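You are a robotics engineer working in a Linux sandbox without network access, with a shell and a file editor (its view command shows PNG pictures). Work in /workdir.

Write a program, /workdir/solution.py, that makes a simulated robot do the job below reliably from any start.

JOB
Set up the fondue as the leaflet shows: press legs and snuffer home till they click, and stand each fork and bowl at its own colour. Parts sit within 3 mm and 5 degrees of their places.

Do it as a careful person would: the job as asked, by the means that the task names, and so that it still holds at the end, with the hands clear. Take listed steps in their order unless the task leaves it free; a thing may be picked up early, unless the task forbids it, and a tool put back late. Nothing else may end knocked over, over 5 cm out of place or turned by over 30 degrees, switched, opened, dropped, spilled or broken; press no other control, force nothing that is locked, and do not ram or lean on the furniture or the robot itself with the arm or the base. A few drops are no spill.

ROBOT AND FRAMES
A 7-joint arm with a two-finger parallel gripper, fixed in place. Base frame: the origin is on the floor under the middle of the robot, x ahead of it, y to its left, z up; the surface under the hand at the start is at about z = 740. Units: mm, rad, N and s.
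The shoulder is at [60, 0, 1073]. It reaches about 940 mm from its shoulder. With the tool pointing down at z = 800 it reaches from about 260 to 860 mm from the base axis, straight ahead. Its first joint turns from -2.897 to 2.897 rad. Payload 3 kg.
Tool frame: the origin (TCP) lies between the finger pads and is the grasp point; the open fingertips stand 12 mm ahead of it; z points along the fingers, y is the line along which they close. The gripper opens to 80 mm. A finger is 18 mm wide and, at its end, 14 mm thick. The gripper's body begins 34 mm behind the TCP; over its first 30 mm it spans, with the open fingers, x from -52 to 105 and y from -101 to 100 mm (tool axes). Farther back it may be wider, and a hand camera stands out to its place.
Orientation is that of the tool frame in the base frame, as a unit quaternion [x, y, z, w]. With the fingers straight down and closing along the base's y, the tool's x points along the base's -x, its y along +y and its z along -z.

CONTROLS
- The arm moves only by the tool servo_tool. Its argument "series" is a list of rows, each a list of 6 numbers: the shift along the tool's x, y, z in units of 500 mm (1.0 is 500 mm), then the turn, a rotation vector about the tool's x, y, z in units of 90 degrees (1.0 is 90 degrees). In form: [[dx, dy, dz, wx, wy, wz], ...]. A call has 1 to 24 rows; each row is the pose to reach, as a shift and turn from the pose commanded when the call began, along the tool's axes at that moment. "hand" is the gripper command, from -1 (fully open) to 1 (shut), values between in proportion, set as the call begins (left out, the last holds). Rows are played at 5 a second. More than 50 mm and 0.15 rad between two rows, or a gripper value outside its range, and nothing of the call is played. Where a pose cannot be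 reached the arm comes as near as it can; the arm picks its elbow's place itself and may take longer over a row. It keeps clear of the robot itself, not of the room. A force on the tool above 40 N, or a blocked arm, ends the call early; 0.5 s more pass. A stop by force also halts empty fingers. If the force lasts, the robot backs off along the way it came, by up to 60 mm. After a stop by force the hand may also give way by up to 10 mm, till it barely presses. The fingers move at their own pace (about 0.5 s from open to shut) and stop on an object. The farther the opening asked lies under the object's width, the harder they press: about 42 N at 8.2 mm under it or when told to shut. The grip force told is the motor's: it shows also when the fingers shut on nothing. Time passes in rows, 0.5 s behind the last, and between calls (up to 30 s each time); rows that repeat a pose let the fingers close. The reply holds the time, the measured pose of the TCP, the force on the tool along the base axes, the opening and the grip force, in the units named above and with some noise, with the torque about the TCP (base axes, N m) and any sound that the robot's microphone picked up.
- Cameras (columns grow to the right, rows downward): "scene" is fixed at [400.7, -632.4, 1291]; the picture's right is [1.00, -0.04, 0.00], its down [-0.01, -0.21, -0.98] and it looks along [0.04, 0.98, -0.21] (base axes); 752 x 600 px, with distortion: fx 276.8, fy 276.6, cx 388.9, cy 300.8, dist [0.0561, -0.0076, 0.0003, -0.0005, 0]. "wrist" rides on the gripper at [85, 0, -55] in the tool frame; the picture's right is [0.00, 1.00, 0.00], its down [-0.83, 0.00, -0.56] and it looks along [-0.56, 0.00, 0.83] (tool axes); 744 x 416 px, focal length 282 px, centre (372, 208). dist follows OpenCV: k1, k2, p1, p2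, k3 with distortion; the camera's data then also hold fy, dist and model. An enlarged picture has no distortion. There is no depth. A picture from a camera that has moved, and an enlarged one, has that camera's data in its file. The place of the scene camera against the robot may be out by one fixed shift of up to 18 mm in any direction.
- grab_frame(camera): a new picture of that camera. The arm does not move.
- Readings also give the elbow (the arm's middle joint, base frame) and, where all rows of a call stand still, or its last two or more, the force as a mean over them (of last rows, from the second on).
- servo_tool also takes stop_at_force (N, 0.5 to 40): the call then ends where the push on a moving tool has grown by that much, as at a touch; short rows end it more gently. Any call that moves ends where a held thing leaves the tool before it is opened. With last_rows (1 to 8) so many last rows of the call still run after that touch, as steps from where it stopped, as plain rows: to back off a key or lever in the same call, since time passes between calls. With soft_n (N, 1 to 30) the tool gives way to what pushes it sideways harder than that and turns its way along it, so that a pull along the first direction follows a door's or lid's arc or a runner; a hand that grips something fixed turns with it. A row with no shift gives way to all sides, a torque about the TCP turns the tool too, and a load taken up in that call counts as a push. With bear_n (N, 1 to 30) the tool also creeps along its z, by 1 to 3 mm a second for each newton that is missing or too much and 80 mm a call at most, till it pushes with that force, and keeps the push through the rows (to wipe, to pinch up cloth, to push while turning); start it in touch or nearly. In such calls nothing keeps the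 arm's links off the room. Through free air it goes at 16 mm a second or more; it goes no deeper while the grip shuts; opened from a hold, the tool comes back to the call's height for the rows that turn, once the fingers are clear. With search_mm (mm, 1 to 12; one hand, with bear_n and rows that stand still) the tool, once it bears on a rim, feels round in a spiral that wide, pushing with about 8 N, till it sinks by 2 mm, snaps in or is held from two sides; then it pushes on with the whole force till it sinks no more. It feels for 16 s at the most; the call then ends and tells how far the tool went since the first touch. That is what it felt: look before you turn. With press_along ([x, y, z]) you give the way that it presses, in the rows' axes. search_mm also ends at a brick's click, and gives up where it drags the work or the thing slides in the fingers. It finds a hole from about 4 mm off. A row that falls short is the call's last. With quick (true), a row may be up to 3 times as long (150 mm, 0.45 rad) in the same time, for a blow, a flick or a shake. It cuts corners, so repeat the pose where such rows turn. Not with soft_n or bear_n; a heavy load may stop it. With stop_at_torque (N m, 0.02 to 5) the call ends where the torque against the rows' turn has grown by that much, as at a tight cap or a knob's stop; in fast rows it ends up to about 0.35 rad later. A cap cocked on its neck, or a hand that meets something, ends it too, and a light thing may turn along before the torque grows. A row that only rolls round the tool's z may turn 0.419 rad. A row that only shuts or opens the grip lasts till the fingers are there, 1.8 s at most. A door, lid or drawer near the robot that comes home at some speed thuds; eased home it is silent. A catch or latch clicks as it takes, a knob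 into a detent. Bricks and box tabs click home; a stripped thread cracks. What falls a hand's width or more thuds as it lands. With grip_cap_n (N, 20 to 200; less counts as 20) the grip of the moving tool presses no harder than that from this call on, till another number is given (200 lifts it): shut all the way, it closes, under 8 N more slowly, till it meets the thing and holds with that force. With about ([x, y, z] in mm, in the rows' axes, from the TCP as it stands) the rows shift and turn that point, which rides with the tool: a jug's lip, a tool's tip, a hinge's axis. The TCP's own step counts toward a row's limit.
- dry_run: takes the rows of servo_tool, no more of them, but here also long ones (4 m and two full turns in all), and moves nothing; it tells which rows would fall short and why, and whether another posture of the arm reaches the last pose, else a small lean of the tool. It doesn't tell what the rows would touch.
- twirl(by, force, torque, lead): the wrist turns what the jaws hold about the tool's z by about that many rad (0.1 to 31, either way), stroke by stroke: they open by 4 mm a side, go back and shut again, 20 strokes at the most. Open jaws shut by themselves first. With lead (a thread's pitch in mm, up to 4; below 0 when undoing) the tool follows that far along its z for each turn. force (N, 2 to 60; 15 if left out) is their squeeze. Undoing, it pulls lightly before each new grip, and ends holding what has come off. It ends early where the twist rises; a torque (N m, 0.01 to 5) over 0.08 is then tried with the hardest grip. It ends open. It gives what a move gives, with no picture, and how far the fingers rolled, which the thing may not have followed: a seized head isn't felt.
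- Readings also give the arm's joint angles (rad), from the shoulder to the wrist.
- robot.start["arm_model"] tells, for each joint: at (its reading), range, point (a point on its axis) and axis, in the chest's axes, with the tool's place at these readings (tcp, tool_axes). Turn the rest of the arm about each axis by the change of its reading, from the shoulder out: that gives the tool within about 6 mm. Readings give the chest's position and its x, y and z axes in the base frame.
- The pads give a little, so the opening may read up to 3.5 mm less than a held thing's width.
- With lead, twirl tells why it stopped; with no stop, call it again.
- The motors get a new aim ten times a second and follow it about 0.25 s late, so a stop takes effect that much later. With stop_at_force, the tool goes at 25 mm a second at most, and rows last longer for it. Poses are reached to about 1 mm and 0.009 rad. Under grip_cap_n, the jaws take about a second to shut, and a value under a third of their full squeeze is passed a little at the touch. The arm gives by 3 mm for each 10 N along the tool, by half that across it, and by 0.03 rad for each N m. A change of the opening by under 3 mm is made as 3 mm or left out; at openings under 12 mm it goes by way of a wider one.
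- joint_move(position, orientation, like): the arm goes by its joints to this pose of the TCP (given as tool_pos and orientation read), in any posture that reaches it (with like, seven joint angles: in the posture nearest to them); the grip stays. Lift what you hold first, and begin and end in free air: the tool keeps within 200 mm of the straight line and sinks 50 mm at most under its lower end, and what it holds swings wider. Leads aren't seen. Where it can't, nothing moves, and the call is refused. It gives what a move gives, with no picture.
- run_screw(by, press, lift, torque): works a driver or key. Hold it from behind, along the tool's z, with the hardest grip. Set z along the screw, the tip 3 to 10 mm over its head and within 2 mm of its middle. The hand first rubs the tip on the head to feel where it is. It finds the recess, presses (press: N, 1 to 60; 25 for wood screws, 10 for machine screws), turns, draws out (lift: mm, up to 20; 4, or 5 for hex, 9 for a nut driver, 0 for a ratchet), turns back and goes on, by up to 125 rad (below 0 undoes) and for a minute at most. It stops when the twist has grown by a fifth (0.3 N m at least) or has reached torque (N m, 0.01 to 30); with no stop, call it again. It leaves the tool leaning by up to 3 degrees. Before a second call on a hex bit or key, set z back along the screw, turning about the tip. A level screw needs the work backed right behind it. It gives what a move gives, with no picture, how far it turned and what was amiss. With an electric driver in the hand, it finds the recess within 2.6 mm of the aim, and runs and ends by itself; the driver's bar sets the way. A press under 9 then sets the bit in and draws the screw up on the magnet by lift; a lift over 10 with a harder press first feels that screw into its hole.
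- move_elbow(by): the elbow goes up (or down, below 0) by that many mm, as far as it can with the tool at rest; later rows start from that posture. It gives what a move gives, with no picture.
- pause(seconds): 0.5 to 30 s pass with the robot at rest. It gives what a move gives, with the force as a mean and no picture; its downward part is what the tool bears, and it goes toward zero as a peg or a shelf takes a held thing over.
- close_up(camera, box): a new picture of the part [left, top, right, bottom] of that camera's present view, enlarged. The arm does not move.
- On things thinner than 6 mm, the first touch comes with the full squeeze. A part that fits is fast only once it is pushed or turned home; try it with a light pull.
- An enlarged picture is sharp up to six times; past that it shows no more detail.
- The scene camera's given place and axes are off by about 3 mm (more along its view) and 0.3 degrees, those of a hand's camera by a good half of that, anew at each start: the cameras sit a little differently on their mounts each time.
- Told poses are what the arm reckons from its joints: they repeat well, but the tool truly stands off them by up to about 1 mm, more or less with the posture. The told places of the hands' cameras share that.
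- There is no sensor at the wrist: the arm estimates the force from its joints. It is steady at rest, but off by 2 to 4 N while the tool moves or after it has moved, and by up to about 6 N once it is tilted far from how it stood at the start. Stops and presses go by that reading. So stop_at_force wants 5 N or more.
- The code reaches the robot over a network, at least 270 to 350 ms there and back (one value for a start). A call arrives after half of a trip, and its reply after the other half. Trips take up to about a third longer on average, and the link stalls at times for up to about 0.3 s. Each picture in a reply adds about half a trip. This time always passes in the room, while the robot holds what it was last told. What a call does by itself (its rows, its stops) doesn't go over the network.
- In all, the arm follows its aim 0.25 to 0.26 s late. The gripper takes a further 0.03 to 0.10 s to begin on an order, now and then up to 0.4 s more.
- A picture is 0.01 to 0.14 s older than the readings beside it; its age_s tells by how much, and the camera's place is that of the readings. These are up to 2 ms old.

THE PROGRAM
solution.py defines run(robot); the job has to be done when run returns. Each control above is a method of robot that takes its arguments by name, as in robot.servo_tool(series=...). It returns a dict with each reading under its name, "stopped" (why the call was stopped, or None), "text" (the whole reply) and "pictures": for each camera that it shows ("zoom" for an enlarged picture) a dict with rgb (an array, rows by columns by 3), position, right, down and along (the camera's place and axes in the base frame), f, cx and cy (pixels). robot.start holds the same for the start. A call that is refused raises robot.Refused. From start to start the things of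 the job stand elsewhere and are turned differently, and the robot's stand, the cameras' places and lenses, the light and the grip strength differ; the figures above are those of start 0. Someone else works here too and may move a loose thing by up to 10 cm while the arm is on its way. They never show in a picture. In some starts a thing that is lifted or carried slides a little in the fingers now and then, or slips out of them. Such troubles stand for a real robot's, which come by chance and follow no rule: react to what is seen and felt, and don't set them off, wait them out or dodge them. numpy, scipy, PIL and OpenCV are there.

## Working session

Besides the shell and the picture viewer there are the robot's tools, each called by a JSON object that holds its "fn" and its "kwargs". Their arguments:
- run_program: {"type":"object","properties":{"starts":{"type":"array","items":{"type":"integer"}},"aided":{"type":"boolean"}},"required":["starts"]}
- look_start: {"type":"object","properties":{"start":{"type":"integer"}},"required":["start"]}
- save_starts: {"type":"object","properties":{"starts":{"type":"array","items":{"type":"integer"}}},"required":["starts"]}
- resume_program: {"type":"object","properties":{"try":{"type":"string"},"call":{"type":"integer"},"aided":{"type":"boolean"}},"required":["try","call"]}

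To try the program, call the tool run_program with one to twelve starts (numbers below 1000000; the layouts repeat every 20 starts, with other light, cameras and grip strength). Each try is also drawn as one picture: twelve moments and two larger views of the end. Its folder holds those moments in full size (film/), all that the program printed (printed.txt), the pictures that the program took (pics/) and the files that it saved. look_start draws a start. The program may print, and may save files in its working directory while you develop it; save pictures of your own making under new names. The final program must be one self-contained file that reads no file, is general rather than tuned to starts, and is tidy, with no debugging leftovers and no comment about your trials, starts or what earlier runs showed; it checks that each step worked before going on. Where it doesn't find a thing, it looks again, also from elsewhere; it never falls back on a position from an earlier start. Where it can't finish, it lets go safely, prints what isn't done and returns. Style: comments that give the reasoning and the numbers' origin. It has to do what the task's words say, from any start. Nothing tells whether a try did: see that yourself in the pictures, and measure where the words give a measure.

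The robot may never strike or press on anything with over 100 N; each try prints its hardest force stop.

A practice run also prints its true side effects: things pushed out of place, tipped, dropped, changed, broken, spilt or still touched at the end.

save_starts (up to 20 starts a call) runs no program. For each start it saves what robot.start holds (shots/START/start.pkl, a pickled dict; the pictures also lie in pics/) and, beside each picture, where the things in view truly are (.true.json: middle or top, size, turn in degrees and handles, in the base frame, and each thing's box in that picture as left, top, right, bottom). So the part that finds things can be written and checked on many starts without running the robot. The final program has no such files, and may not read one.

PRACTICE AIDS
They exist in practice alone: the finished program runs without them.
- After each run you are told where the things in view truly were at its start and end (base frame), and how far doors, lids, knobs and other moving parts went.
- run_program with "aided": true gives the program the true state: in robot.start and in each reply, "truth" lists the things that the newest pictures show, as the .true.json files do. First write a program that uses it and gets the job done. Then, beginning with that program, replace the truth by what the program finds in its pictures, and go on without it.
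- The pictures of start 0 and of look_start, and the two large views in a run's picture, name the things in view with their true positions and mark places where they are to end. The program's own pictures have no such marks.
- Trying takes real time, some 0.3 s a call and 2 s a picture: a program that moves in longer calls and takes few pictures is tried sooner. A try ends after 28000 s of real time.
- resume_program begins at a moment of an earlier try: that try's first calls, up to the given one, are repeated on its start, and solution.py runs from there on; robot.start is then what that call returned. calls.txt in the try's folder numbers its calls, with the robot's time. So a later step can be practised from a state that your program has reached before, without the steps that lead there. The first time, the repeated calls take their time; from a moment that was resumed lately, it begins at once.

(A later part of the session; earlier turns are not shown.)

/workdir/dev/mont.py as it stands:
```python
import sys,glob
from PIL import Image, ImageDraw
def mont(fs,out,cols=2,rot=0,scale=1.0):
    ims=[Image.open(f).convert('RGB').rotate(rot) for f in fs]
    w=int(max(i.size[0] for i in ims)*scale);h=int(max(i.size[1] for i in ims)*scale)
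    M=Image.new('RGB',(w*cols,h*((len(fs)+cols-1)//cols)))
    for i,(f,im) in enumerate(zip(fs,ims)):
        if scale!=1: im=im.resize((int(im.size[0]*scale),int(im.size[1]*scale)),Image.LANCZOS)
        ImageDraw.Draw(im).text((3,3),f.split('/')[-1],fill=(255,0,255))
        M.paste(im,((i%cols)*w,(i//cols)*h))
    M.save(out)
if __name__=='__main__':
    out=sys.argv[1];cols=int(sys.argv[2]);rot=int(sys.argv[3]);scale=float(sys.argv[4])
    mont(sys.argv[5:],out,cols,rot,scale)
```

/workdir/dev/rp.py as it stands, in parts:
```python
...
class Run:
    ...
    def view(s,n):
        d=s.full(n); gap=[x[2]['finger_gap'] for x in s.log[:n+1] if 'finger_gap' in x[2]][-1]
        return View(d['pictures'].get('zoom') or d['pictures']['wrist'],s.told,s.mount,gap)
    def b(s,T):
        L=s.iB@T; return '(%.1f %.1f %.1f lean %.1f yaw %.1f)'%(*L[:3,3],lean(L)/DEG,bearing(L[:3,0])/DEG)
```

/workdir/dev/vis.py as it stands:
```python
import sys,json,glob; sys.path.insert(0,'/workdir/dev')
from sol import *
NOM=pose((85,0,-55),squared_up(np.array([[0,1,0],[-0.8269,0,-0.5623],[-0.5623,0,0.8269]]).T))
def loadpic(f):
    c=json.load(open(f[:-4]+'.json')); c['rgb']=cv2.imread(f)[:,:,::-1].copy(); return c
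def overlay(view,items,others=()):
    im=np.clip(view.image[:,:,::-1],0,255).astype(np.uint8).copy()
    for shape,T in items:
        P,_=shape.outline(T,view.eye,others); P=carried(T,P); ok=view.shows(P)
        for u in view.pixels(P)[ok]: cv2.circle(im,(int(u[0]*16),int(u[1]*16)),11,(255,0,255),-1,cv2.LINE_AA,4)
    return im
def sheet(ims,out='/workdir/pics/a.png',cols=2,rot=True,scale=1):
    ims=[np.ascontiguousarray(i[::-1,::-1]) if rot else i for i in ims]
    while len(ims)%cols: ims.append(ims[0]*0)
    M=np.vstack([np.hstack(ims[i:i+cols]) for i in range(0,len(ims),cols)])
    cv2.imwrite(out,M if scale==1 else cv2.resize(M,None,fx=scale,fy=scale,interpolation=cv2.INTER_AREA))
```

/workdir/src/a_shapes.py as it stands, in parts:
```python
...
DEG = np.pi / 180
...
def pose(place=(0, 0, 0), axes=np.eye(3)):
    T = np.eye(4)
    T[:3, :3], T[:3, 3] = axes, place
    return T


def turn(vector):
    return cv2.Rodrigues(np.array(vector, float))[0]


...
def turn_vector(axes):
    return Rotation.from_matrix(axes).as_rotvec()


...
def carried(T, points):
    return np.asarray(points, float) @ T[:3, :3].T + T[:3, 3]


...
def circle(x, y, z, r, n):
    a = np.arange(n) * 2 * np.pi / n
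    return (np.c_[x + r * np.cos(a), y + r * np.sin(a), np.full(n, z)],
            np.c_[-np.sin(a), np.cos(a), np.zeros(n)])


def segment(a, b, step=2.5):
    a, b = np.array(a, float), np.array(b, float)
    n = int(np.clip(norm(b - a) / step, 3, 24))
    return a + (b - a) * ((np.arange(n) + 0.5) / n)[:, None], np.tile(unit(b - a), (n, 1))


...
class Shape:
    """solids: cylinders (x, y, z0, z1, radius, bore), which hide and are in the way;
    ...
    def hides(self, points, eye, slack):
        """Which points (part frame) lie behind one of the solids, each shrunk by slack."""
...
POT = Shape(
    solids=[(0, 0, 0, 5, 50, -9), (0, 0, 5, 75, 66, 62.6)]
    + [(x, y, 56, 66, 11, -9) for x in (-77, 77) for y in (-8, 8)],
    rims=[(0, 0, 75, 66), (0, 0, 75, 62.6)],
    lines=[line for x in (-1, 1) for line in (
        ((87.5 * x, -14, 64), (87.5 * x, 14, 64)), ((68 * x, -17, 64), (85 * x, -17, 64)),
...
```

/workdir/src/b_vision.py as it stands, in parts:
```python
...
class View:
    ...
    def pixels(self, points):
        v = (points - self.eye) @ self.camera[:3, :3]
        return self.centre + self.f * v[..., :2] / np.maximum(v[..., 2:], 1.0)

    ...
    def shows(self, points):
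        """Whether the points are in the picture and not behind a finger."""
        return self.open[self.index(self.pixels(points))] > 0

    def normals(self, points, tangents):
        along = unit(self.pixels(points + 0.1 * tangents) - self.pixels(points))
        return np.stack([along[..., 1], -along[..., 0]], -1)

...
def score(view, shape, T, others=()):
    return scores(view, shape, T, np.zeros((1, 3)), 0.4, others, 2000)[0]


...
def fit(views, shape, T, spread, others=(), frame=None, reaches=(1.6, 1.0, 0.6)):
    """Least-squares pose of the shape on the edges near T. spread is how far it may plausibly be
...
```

View /tmp/b.png

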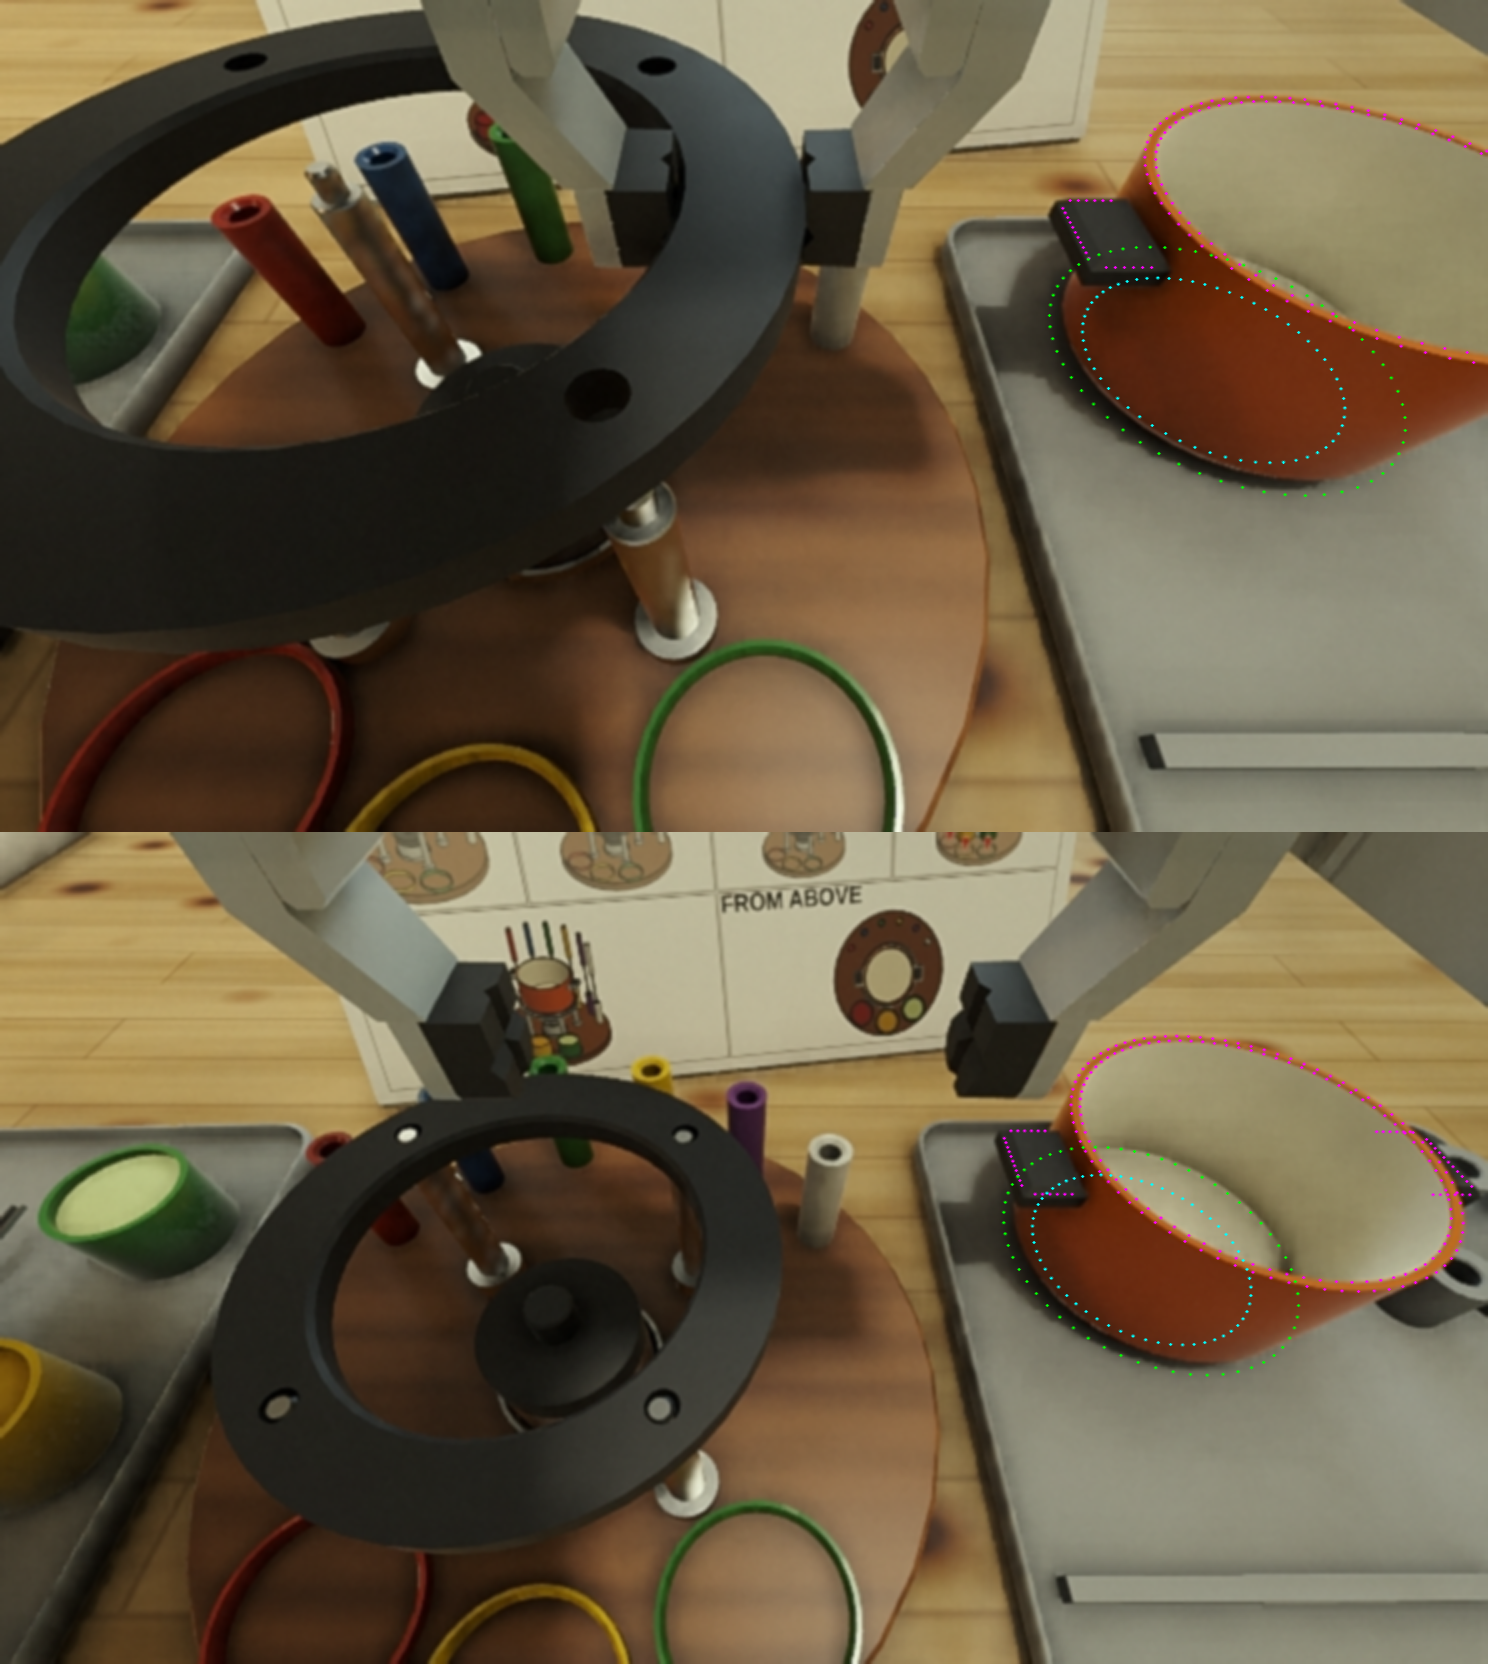

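View /tmp/c.png

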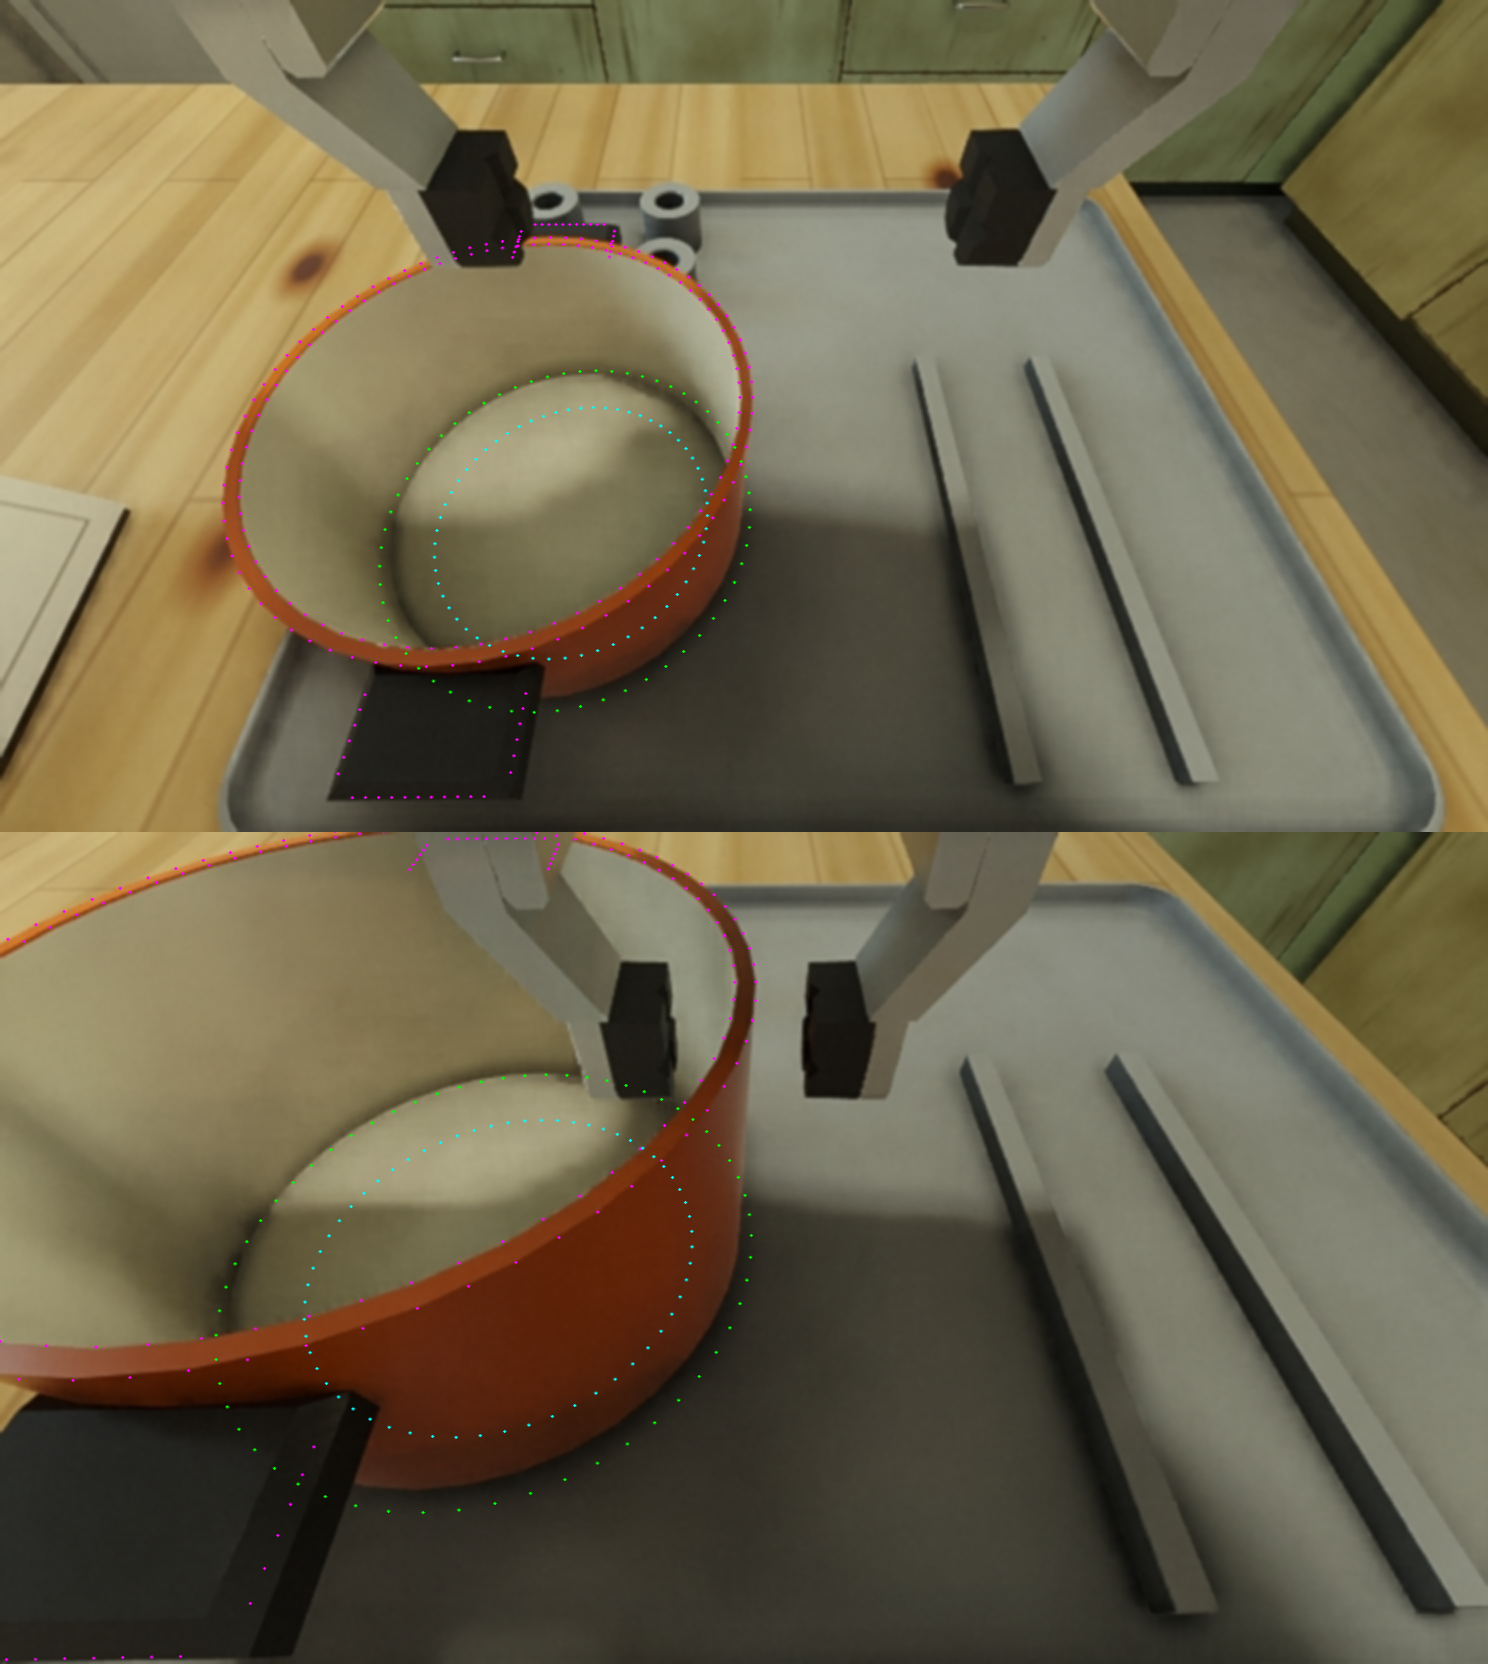

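```bash
cd /workdir/dev && cat > t2.py <<'E'
from rp import *
r=Run(12)
T=r.B@pose((259.8,68,4))
vs=[r.view(n) for n in (13,14,17,42,64,194,198,205,214,217,224)]
RIM=Shape(solids=POT.solids,rims=[(0,0,75,66),(0,0,75,62.6)])
T=fit(vs[5:],RIM,T,(2,2,1,.003,.003,.0001)); print(r.b(T))
def sc(P,t):
    tot=0;n=0
    for v in vs:
        W=carried(T,P); ok=v.shows(W)&~Shape(solids=[(0,0,6,75,59,-9),(0,0,60,75,64.5,-9)],rims=[(0,0,0,5)]).hides(P,carried(inv(T),v.eye),0.3)
        if ok.sum()<2: continue
        nn=v.normals(W[ok],t[ok]@T[:3,:3].T); u=v.pixels(W[ok])
        g=lambda s:cv2.remap(v.image,(u+s*nn)[None,:,0].astype(np.float32),(u+s*nn)[None,:,1].astype(np.float32),cv2.INTER_LINEAR)[0]
        tot+=np.sqrt(norm(g(.7)-g(-.7),axis=1)).sum(); n+=ok.sum()
    return tot/max(n,1)
def top(tab,A,Bs,k=6):
    from scipy.ndimage import maximum_filter
    m=(maximum_filter(tab,3)==tab); idx=np.argwhere(m); idx=idx[np.argsort(-tab[m])][:k]
    print([(round(A[i],1),round(Bs[j],1),round(float(tab[i,j]),2)) for i,j in idx])
Z=np.arange(0,14,.5);Rr=np.arange(54,67,.25)
top(np.array([[sc(*circle(0,0,z,q,80)) for q in Rr] for z in Z]),Z,Rr)
Z=np.arange(50,70,.25);X=np.arange(82,94,.25)
top(np.array([[sc(*segment((-x,-14,z),(-x,14,z),1)) for x in X] for z in Z]),Z,X)
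Y=np.arange(14,24,.25)
for s in (-1,1): top(np.array([[sc(*segment((-70,s*y,z),(-85,s*y,z),1)) for y in Y] for z in Z]),Z,Y)
E
python3 t2.py
```

```text
(260.0 67.5 3.9 lean 0.1 yaw -0.0)
[(np.float64(1.5), np.float64(54.5), 5.07), (np.float64(1.0), np.float64(54.0), 5.05), (np.float64(2.0), np.float64(55.0), 5.03), (np.float64(2.5), np.float64(55.8), 4.98), (np.float64(3.0), np.float64(56.8), 4.82), (np.float64(8.0), np.float64(62.2), 4.43)]
[(np.float64(64.2), np.float64(88.0), 5.04), (np.float64(62.5), np.float64(92.5), 4.99), (np.float64(62.8), np.float64(92.0), 4.59), (np.float64(63.0), np.float64(88.0), 4.55), (np.float64(59.0), np.float64(89.2), 4.22), (np.float64(57.0), np.float64(87.8), 4.21)]
[(np.float64(57.0), np.float64(18.0), 4.34), (np.float64(56.5), np.float64(17.8), 4.33), (np.float64(52.2), np.float64(15.0), 4.26), (np.float64(52.8), np.float64(16.5), 4.1), (np.float64(67.2), np.float64(21.2), 4.02), (np.float64(55.2), np.float64(17.0), 4.01)]
[(np.float64(64.8), np.float64(17.0), 5.3), (np.float64(68.0), np.float64(15.2), 4.45), (np.float64(69.2), np.float64(14.5), 4.37), (np.float64(62.2), np.float64(23.8), 3.9), (np.float64(65.0), np.float64(20.2), 3.83), (np.float64(69.2), np.float64(15.8), 3.79)]
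```

```bash
cd /workdir/dev && cat > t3.py <<'E'
from rp import *
r=Run(12)
RIM=Shape(solids=POT.solids,rims=[(0,0,75,66),(0,0,75,62.6)])
T=r.B@pose((260,67.5,3.9))
v0=r.view(224); held=inv(v0.tool)@T
ims=[]
for n in (232,237):
    v=r.view(n); fr=v.tool
    best=[]
    for a in np.arange(-8,8.1,1):
        T=fit([v],RIM,fr@pose(axes=turn((a*DEG,0,0)))@held,(3,1,3,.1,.1,.001),(),fr)
        best.append((score(v,RIM,T),a,T))
    best.sort(key=lambda b:-b[0])
    for s,a,T in best[:4]:
        D=inv(fr)@T@inv(held); print(n,'%.2f'%s,a,D[:3,3],turn_vector(D[:3,:3])/DEG,r.b(T))
    ims.append(overlay(v,[(POT,best[0][2])]))
sheet(ims,'/tmp/a.png',2)
for i in range(224,247):
    d=r.log[i][2]
    if 'wrist_force' in d: print(i,r.log[i][0],d['tool_pos'],d['wrist_force'],d['moment'],d['finger_gap'])
E
python3 t3.py
```

```text
232 0.67 3.0 [ 0.53  0.57 -2.3 ] [ 4.1  -0.42  0.01] (0.5 -5.3 115.4 lean 4.0 yaw 0.5)
232 0.60 2.0 [ 1.56  0.29 -3.08] [ 3.48  0.52 -0.01] (-1.7 -4.7 116.8 lean 3.4 yaw 0.5)
232 0.57 7.0 [ 0.27 -0.52  0.17] [ 2.77 -0.07  0.  ] (0.3 -4.7 114.3 lean 2.7 yaw 0.5)
232 0.44 4.0 [-1.29  3.03  1.64] [ 3.41 -1.43  0.05] (3.6 -1.9 112.2 lean 3.6 yaw 0.5)
237 0.70 3.0 [ 0.03 -0.46 -0.55] [ 3.17 -0.77  0.02] (-3.2 -4.6 118.3 lean 1.5 yaw 0.4)
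237 0.62 2.0 [ 1.59  0.31 -3.3 ] [ 3.64  0.36 -0.01] (-6.1 -4.5 120.6 lean 2.4 yaw 0.5)
237 0.53 7.0 [-0.21 -0.45 -0.8 ] [ 3.83 -0.92  0.06] (-2.7 -5.4 117.8 lean 2.2 yaw 0.4)
237 0.48 4.0 [-0.24 -0.7   0.15] [ 3.16 -0.43  0.02] (-3.4 -4.8 117.6 lean 1.6 yaw 0.4)
225 servo_tool [652.3, 146.9, 812.5] [-0.7, -0.6, 0.4] [0.04, -0.07, 0.11] 24.1
226 servo_tool [652.3, 146.9, 812.4] [-0.6, -0.6, 0.4] [0.04, -0.08, 0.11] 24.1
227 servo_tool [651.4, 147.0, 812.5] [-0.4, 0.0, 1.4] [0.0, -0.08, 0.08] 24.1
228 servo_tool [652.1, 146.9, 812.2] [0.2, 0.7, 1.1] [-0.04, -0.01, 0.12] 24.1
229 servo_tool [652.3, 147.3, 813.7] [0.3, 2.8, 2.9] [0.4, -0.32, 0.34] 2.9
230 servo_tool [651.4, 146.0, 926.7] [1.3, 1.9, -3.2] [-0.36, 0.33, -0.05] 2.9
231 servo_tool [421.8, 279.5, 926.0] [2.8, -0.5, -2.6] [-0.07, 0.47, 0.03] 2.9
233 servo_tool [419.6, 281.9, 928.1] [2.4, -1.2, -4.1] [-0.06, 0.46, 0.04] 2.9
234 servo_tool [417.6, 281.5, 928.5] [2.8, -0.4, -4.0] [-0.12, 0.46, 0.02] 2.9
235 servo_tool [417.7, 281.4, 928.4] [2.8, -0.3, -4.0] [-0.15, 0.47, 0.04] 2.9
236 servo_tool [418.6, 281.1, 928.1] [2.9, 0.5, -3.1] [-0.22, 0.47, -0.01] 2.9
238 servo_tool [417.4, 281.5, 927.4] [2.5, 0.7, -2.6] [-0.21, 0.43, 0.0] 2.9
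239 servo_tool [418.6, 281.7, 929.1] [2.6, 1.0, -2.3] [-0.26, 0.44, 0.0] 2.9
240 servo_tool [418.5, 281.6, 928.6] [2.7, 1.0, -2.5] [-0.3, 0.42, 0.01] 2.9
241 servo_tool [418.2, 282.8, 928.2] [2.9, 0.9, -2.9] [-0.26, 0.47, 0.02] 2.9
242 servo_tool [417.6, 282.2, 914.2] [2.4, 2.2, 0.8] [-0.41, 0.45, 0.04] 2.9
243 servo_tool [418.7, 282.0, 914.5] [1.3, 1.7, 1.4] [-0.22, 0.13, 0.01] 11.9
244 servo_tool [417.3, 282.6, 984.1] [1.6, 0.7, 0.3] [-0.1, 0.17, 0.0] 11.9
245 servo_tool [417.4, 282.7, 984.0] [1.6, 0.7, 0.4] [-0.08, 0.18, 0.0] 79.9
```

View /tmp/a.png

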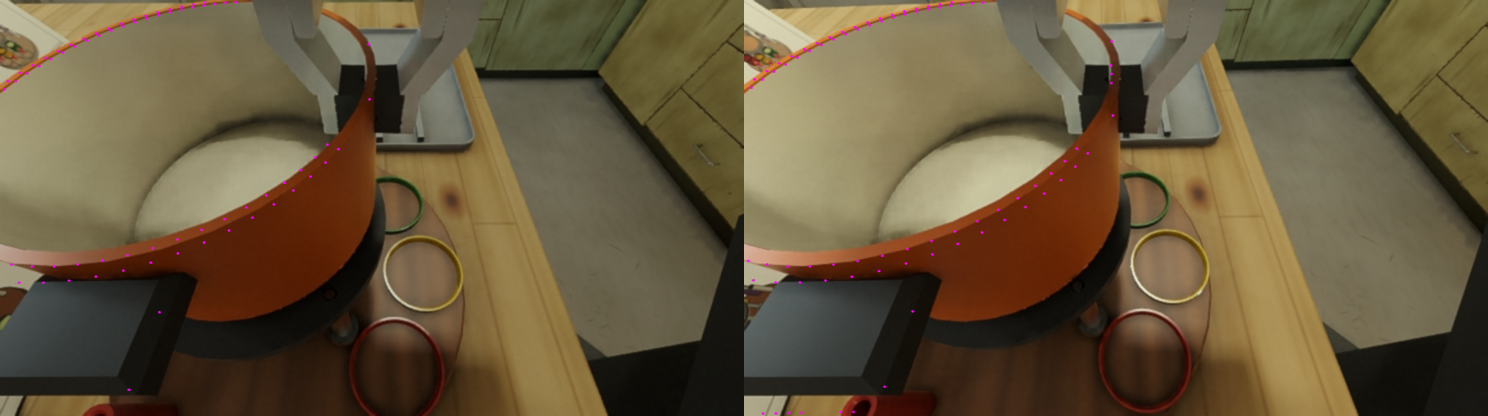

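```bash
cd /workdir/dev && cat > t3.py <<'E'
from rp import *
r=Run(12)
RIM=Shape(solids=POT.solids,rims=[(0,0,75,66),(0,0,75,62.6)])
a=[circle(0,0,75,q,400) for q in (66,62.6)]; RIM.points,RIM.tangents=(np.vstack(e) for e in zip(*a))
T=r.B@pose((260,67.5,3.9))
v0=r.view(224); held=inv(v0.tool)@T
ims=[]; rng=np.random.default_rng(0)
for n in (232,237):
    v=r.view(n); fr=v.tool
    best=[]
    for i in range(150):
        T=fit([v],RIM,fr@pose(rng.normal(0,1,3)*(2,.3,2),turn((rng.normal(0,1,3)*(3,4,2)+(3,0,0))*DEG))@held,(3,1,3,.1,.1,.1),(),fr)
        best.append((score(v,RIM,T),i,T))
    best.sort(key=lambda b:-b[0])
    for s,a,T in best[:6]:
        D=inv(fr)@T@inv(held); print(n,'%.2f'%s,a,D[:3,3],turn_vector(D[:3,:3])/DEG,r.b(T))
    ims.append(overlay(v,[(POT,best[0][2])]))
sheet(ims,'/tmp/a.png',2)
E
python3 t3.py
```

```text
232 0.78 118 [-0.64 -0.05  0.4 ] [2.55 0.8  1.69] (2.0 -3.9 114.3 lean 2.6 yaw -1.2)
232 0.76 67 [-1.84 -0.56 -1.87] [ 4.27 -1.84  1.91] (6.6 -6.7 114.8 lean 4.5 yaw -1.4)
232 0.73 133 [-2.63  0.05 -0.17] [ 3.67 -0.64  1.02] (5.0 -5.3 113.7 lean 3.6 yaw -0.5)
232 0.70 30 [-0.19 -0.36 -0.31] [ 2.94 -1.35  0.23] (2.6 -4.7 114.6 lean 3.1 yaw 0.3)
232 0.69 111 [-0.03 -0.39 -4.1 ] [ 4.66  0.06 -1.01] (-0.6 -6.9 116.6 lean 4.6 yaw 1.5)
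232 0.69 54 [ 1.44 -0.61  0.  ] [ 2.47 -0.15  0.79] (0.1 -4.4 114.8 lean 2.4 yaw -0.3)
237 0.90 77 [0.33 0.06 0.09] [2.7  0.12 2.9 ] (-1.5 -3.6 118.1 lean 1.6 yaw -2.4)
237 0.88 135 [-2.79  0.3   0.06] [ 2.94 -0.75  0.73] (0.3 -3.6 117.9 lean 1.3 yaw -0.3)
237 0.82 145 [-1.81 -0.06  0.46] [2.43 0.81 0.61] (-2.7 -3.3 118.0 lean 2.0 yaw -0.1)
237 0.82 52 [ 0.36 -0.03  0.13] [2.14 0.58 2.39] (-2.6 -2.9 118.7 lean 1.7 yaw -1.9)
237 0.79 36 [-1.43 -0.75 -1.44] [ 4.08 -1.    1.94] (0.6 -6.1 118.1 lean 2.4 yaw -1.5)
237 0.73 18 [-1.14 -0.55 -0.18] [ 2.93 -0.69 -0.93] (-3.2 -4.4 118.1 lean 1.3 yaw 1.4)
```

View /tmp/a.png

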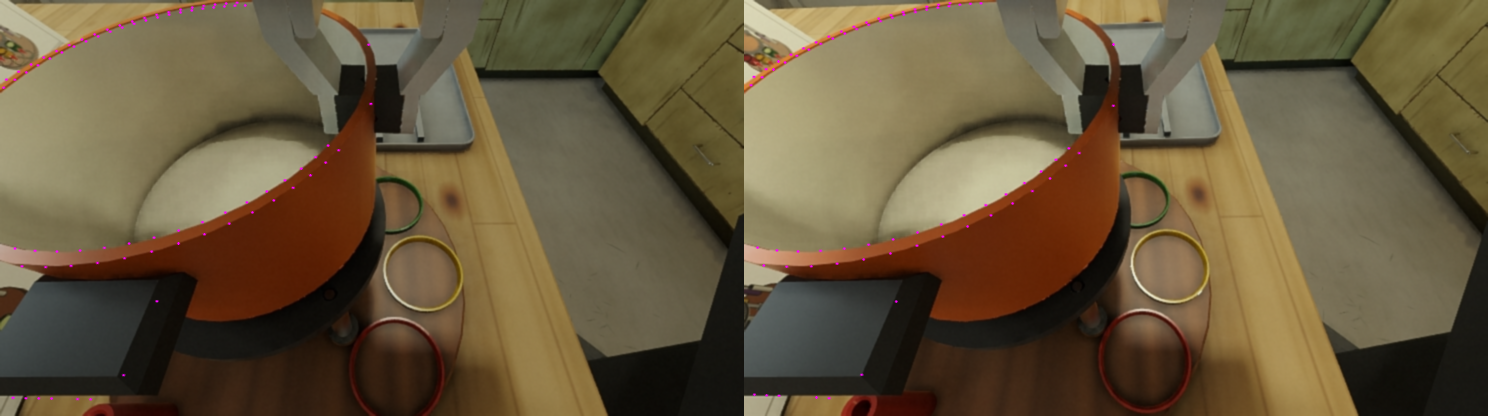

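```bash
cd /workdir/runs/012_start3 && python3 ../../dev/mont.py /tmp/m.png 2 0 1.0 ov108.jpg ov126.jpg ov134.jpg ov136.jpg ov144.jpg ov149.jpg ov160.jpg ov178.jpg
```

```text
(no output)
```

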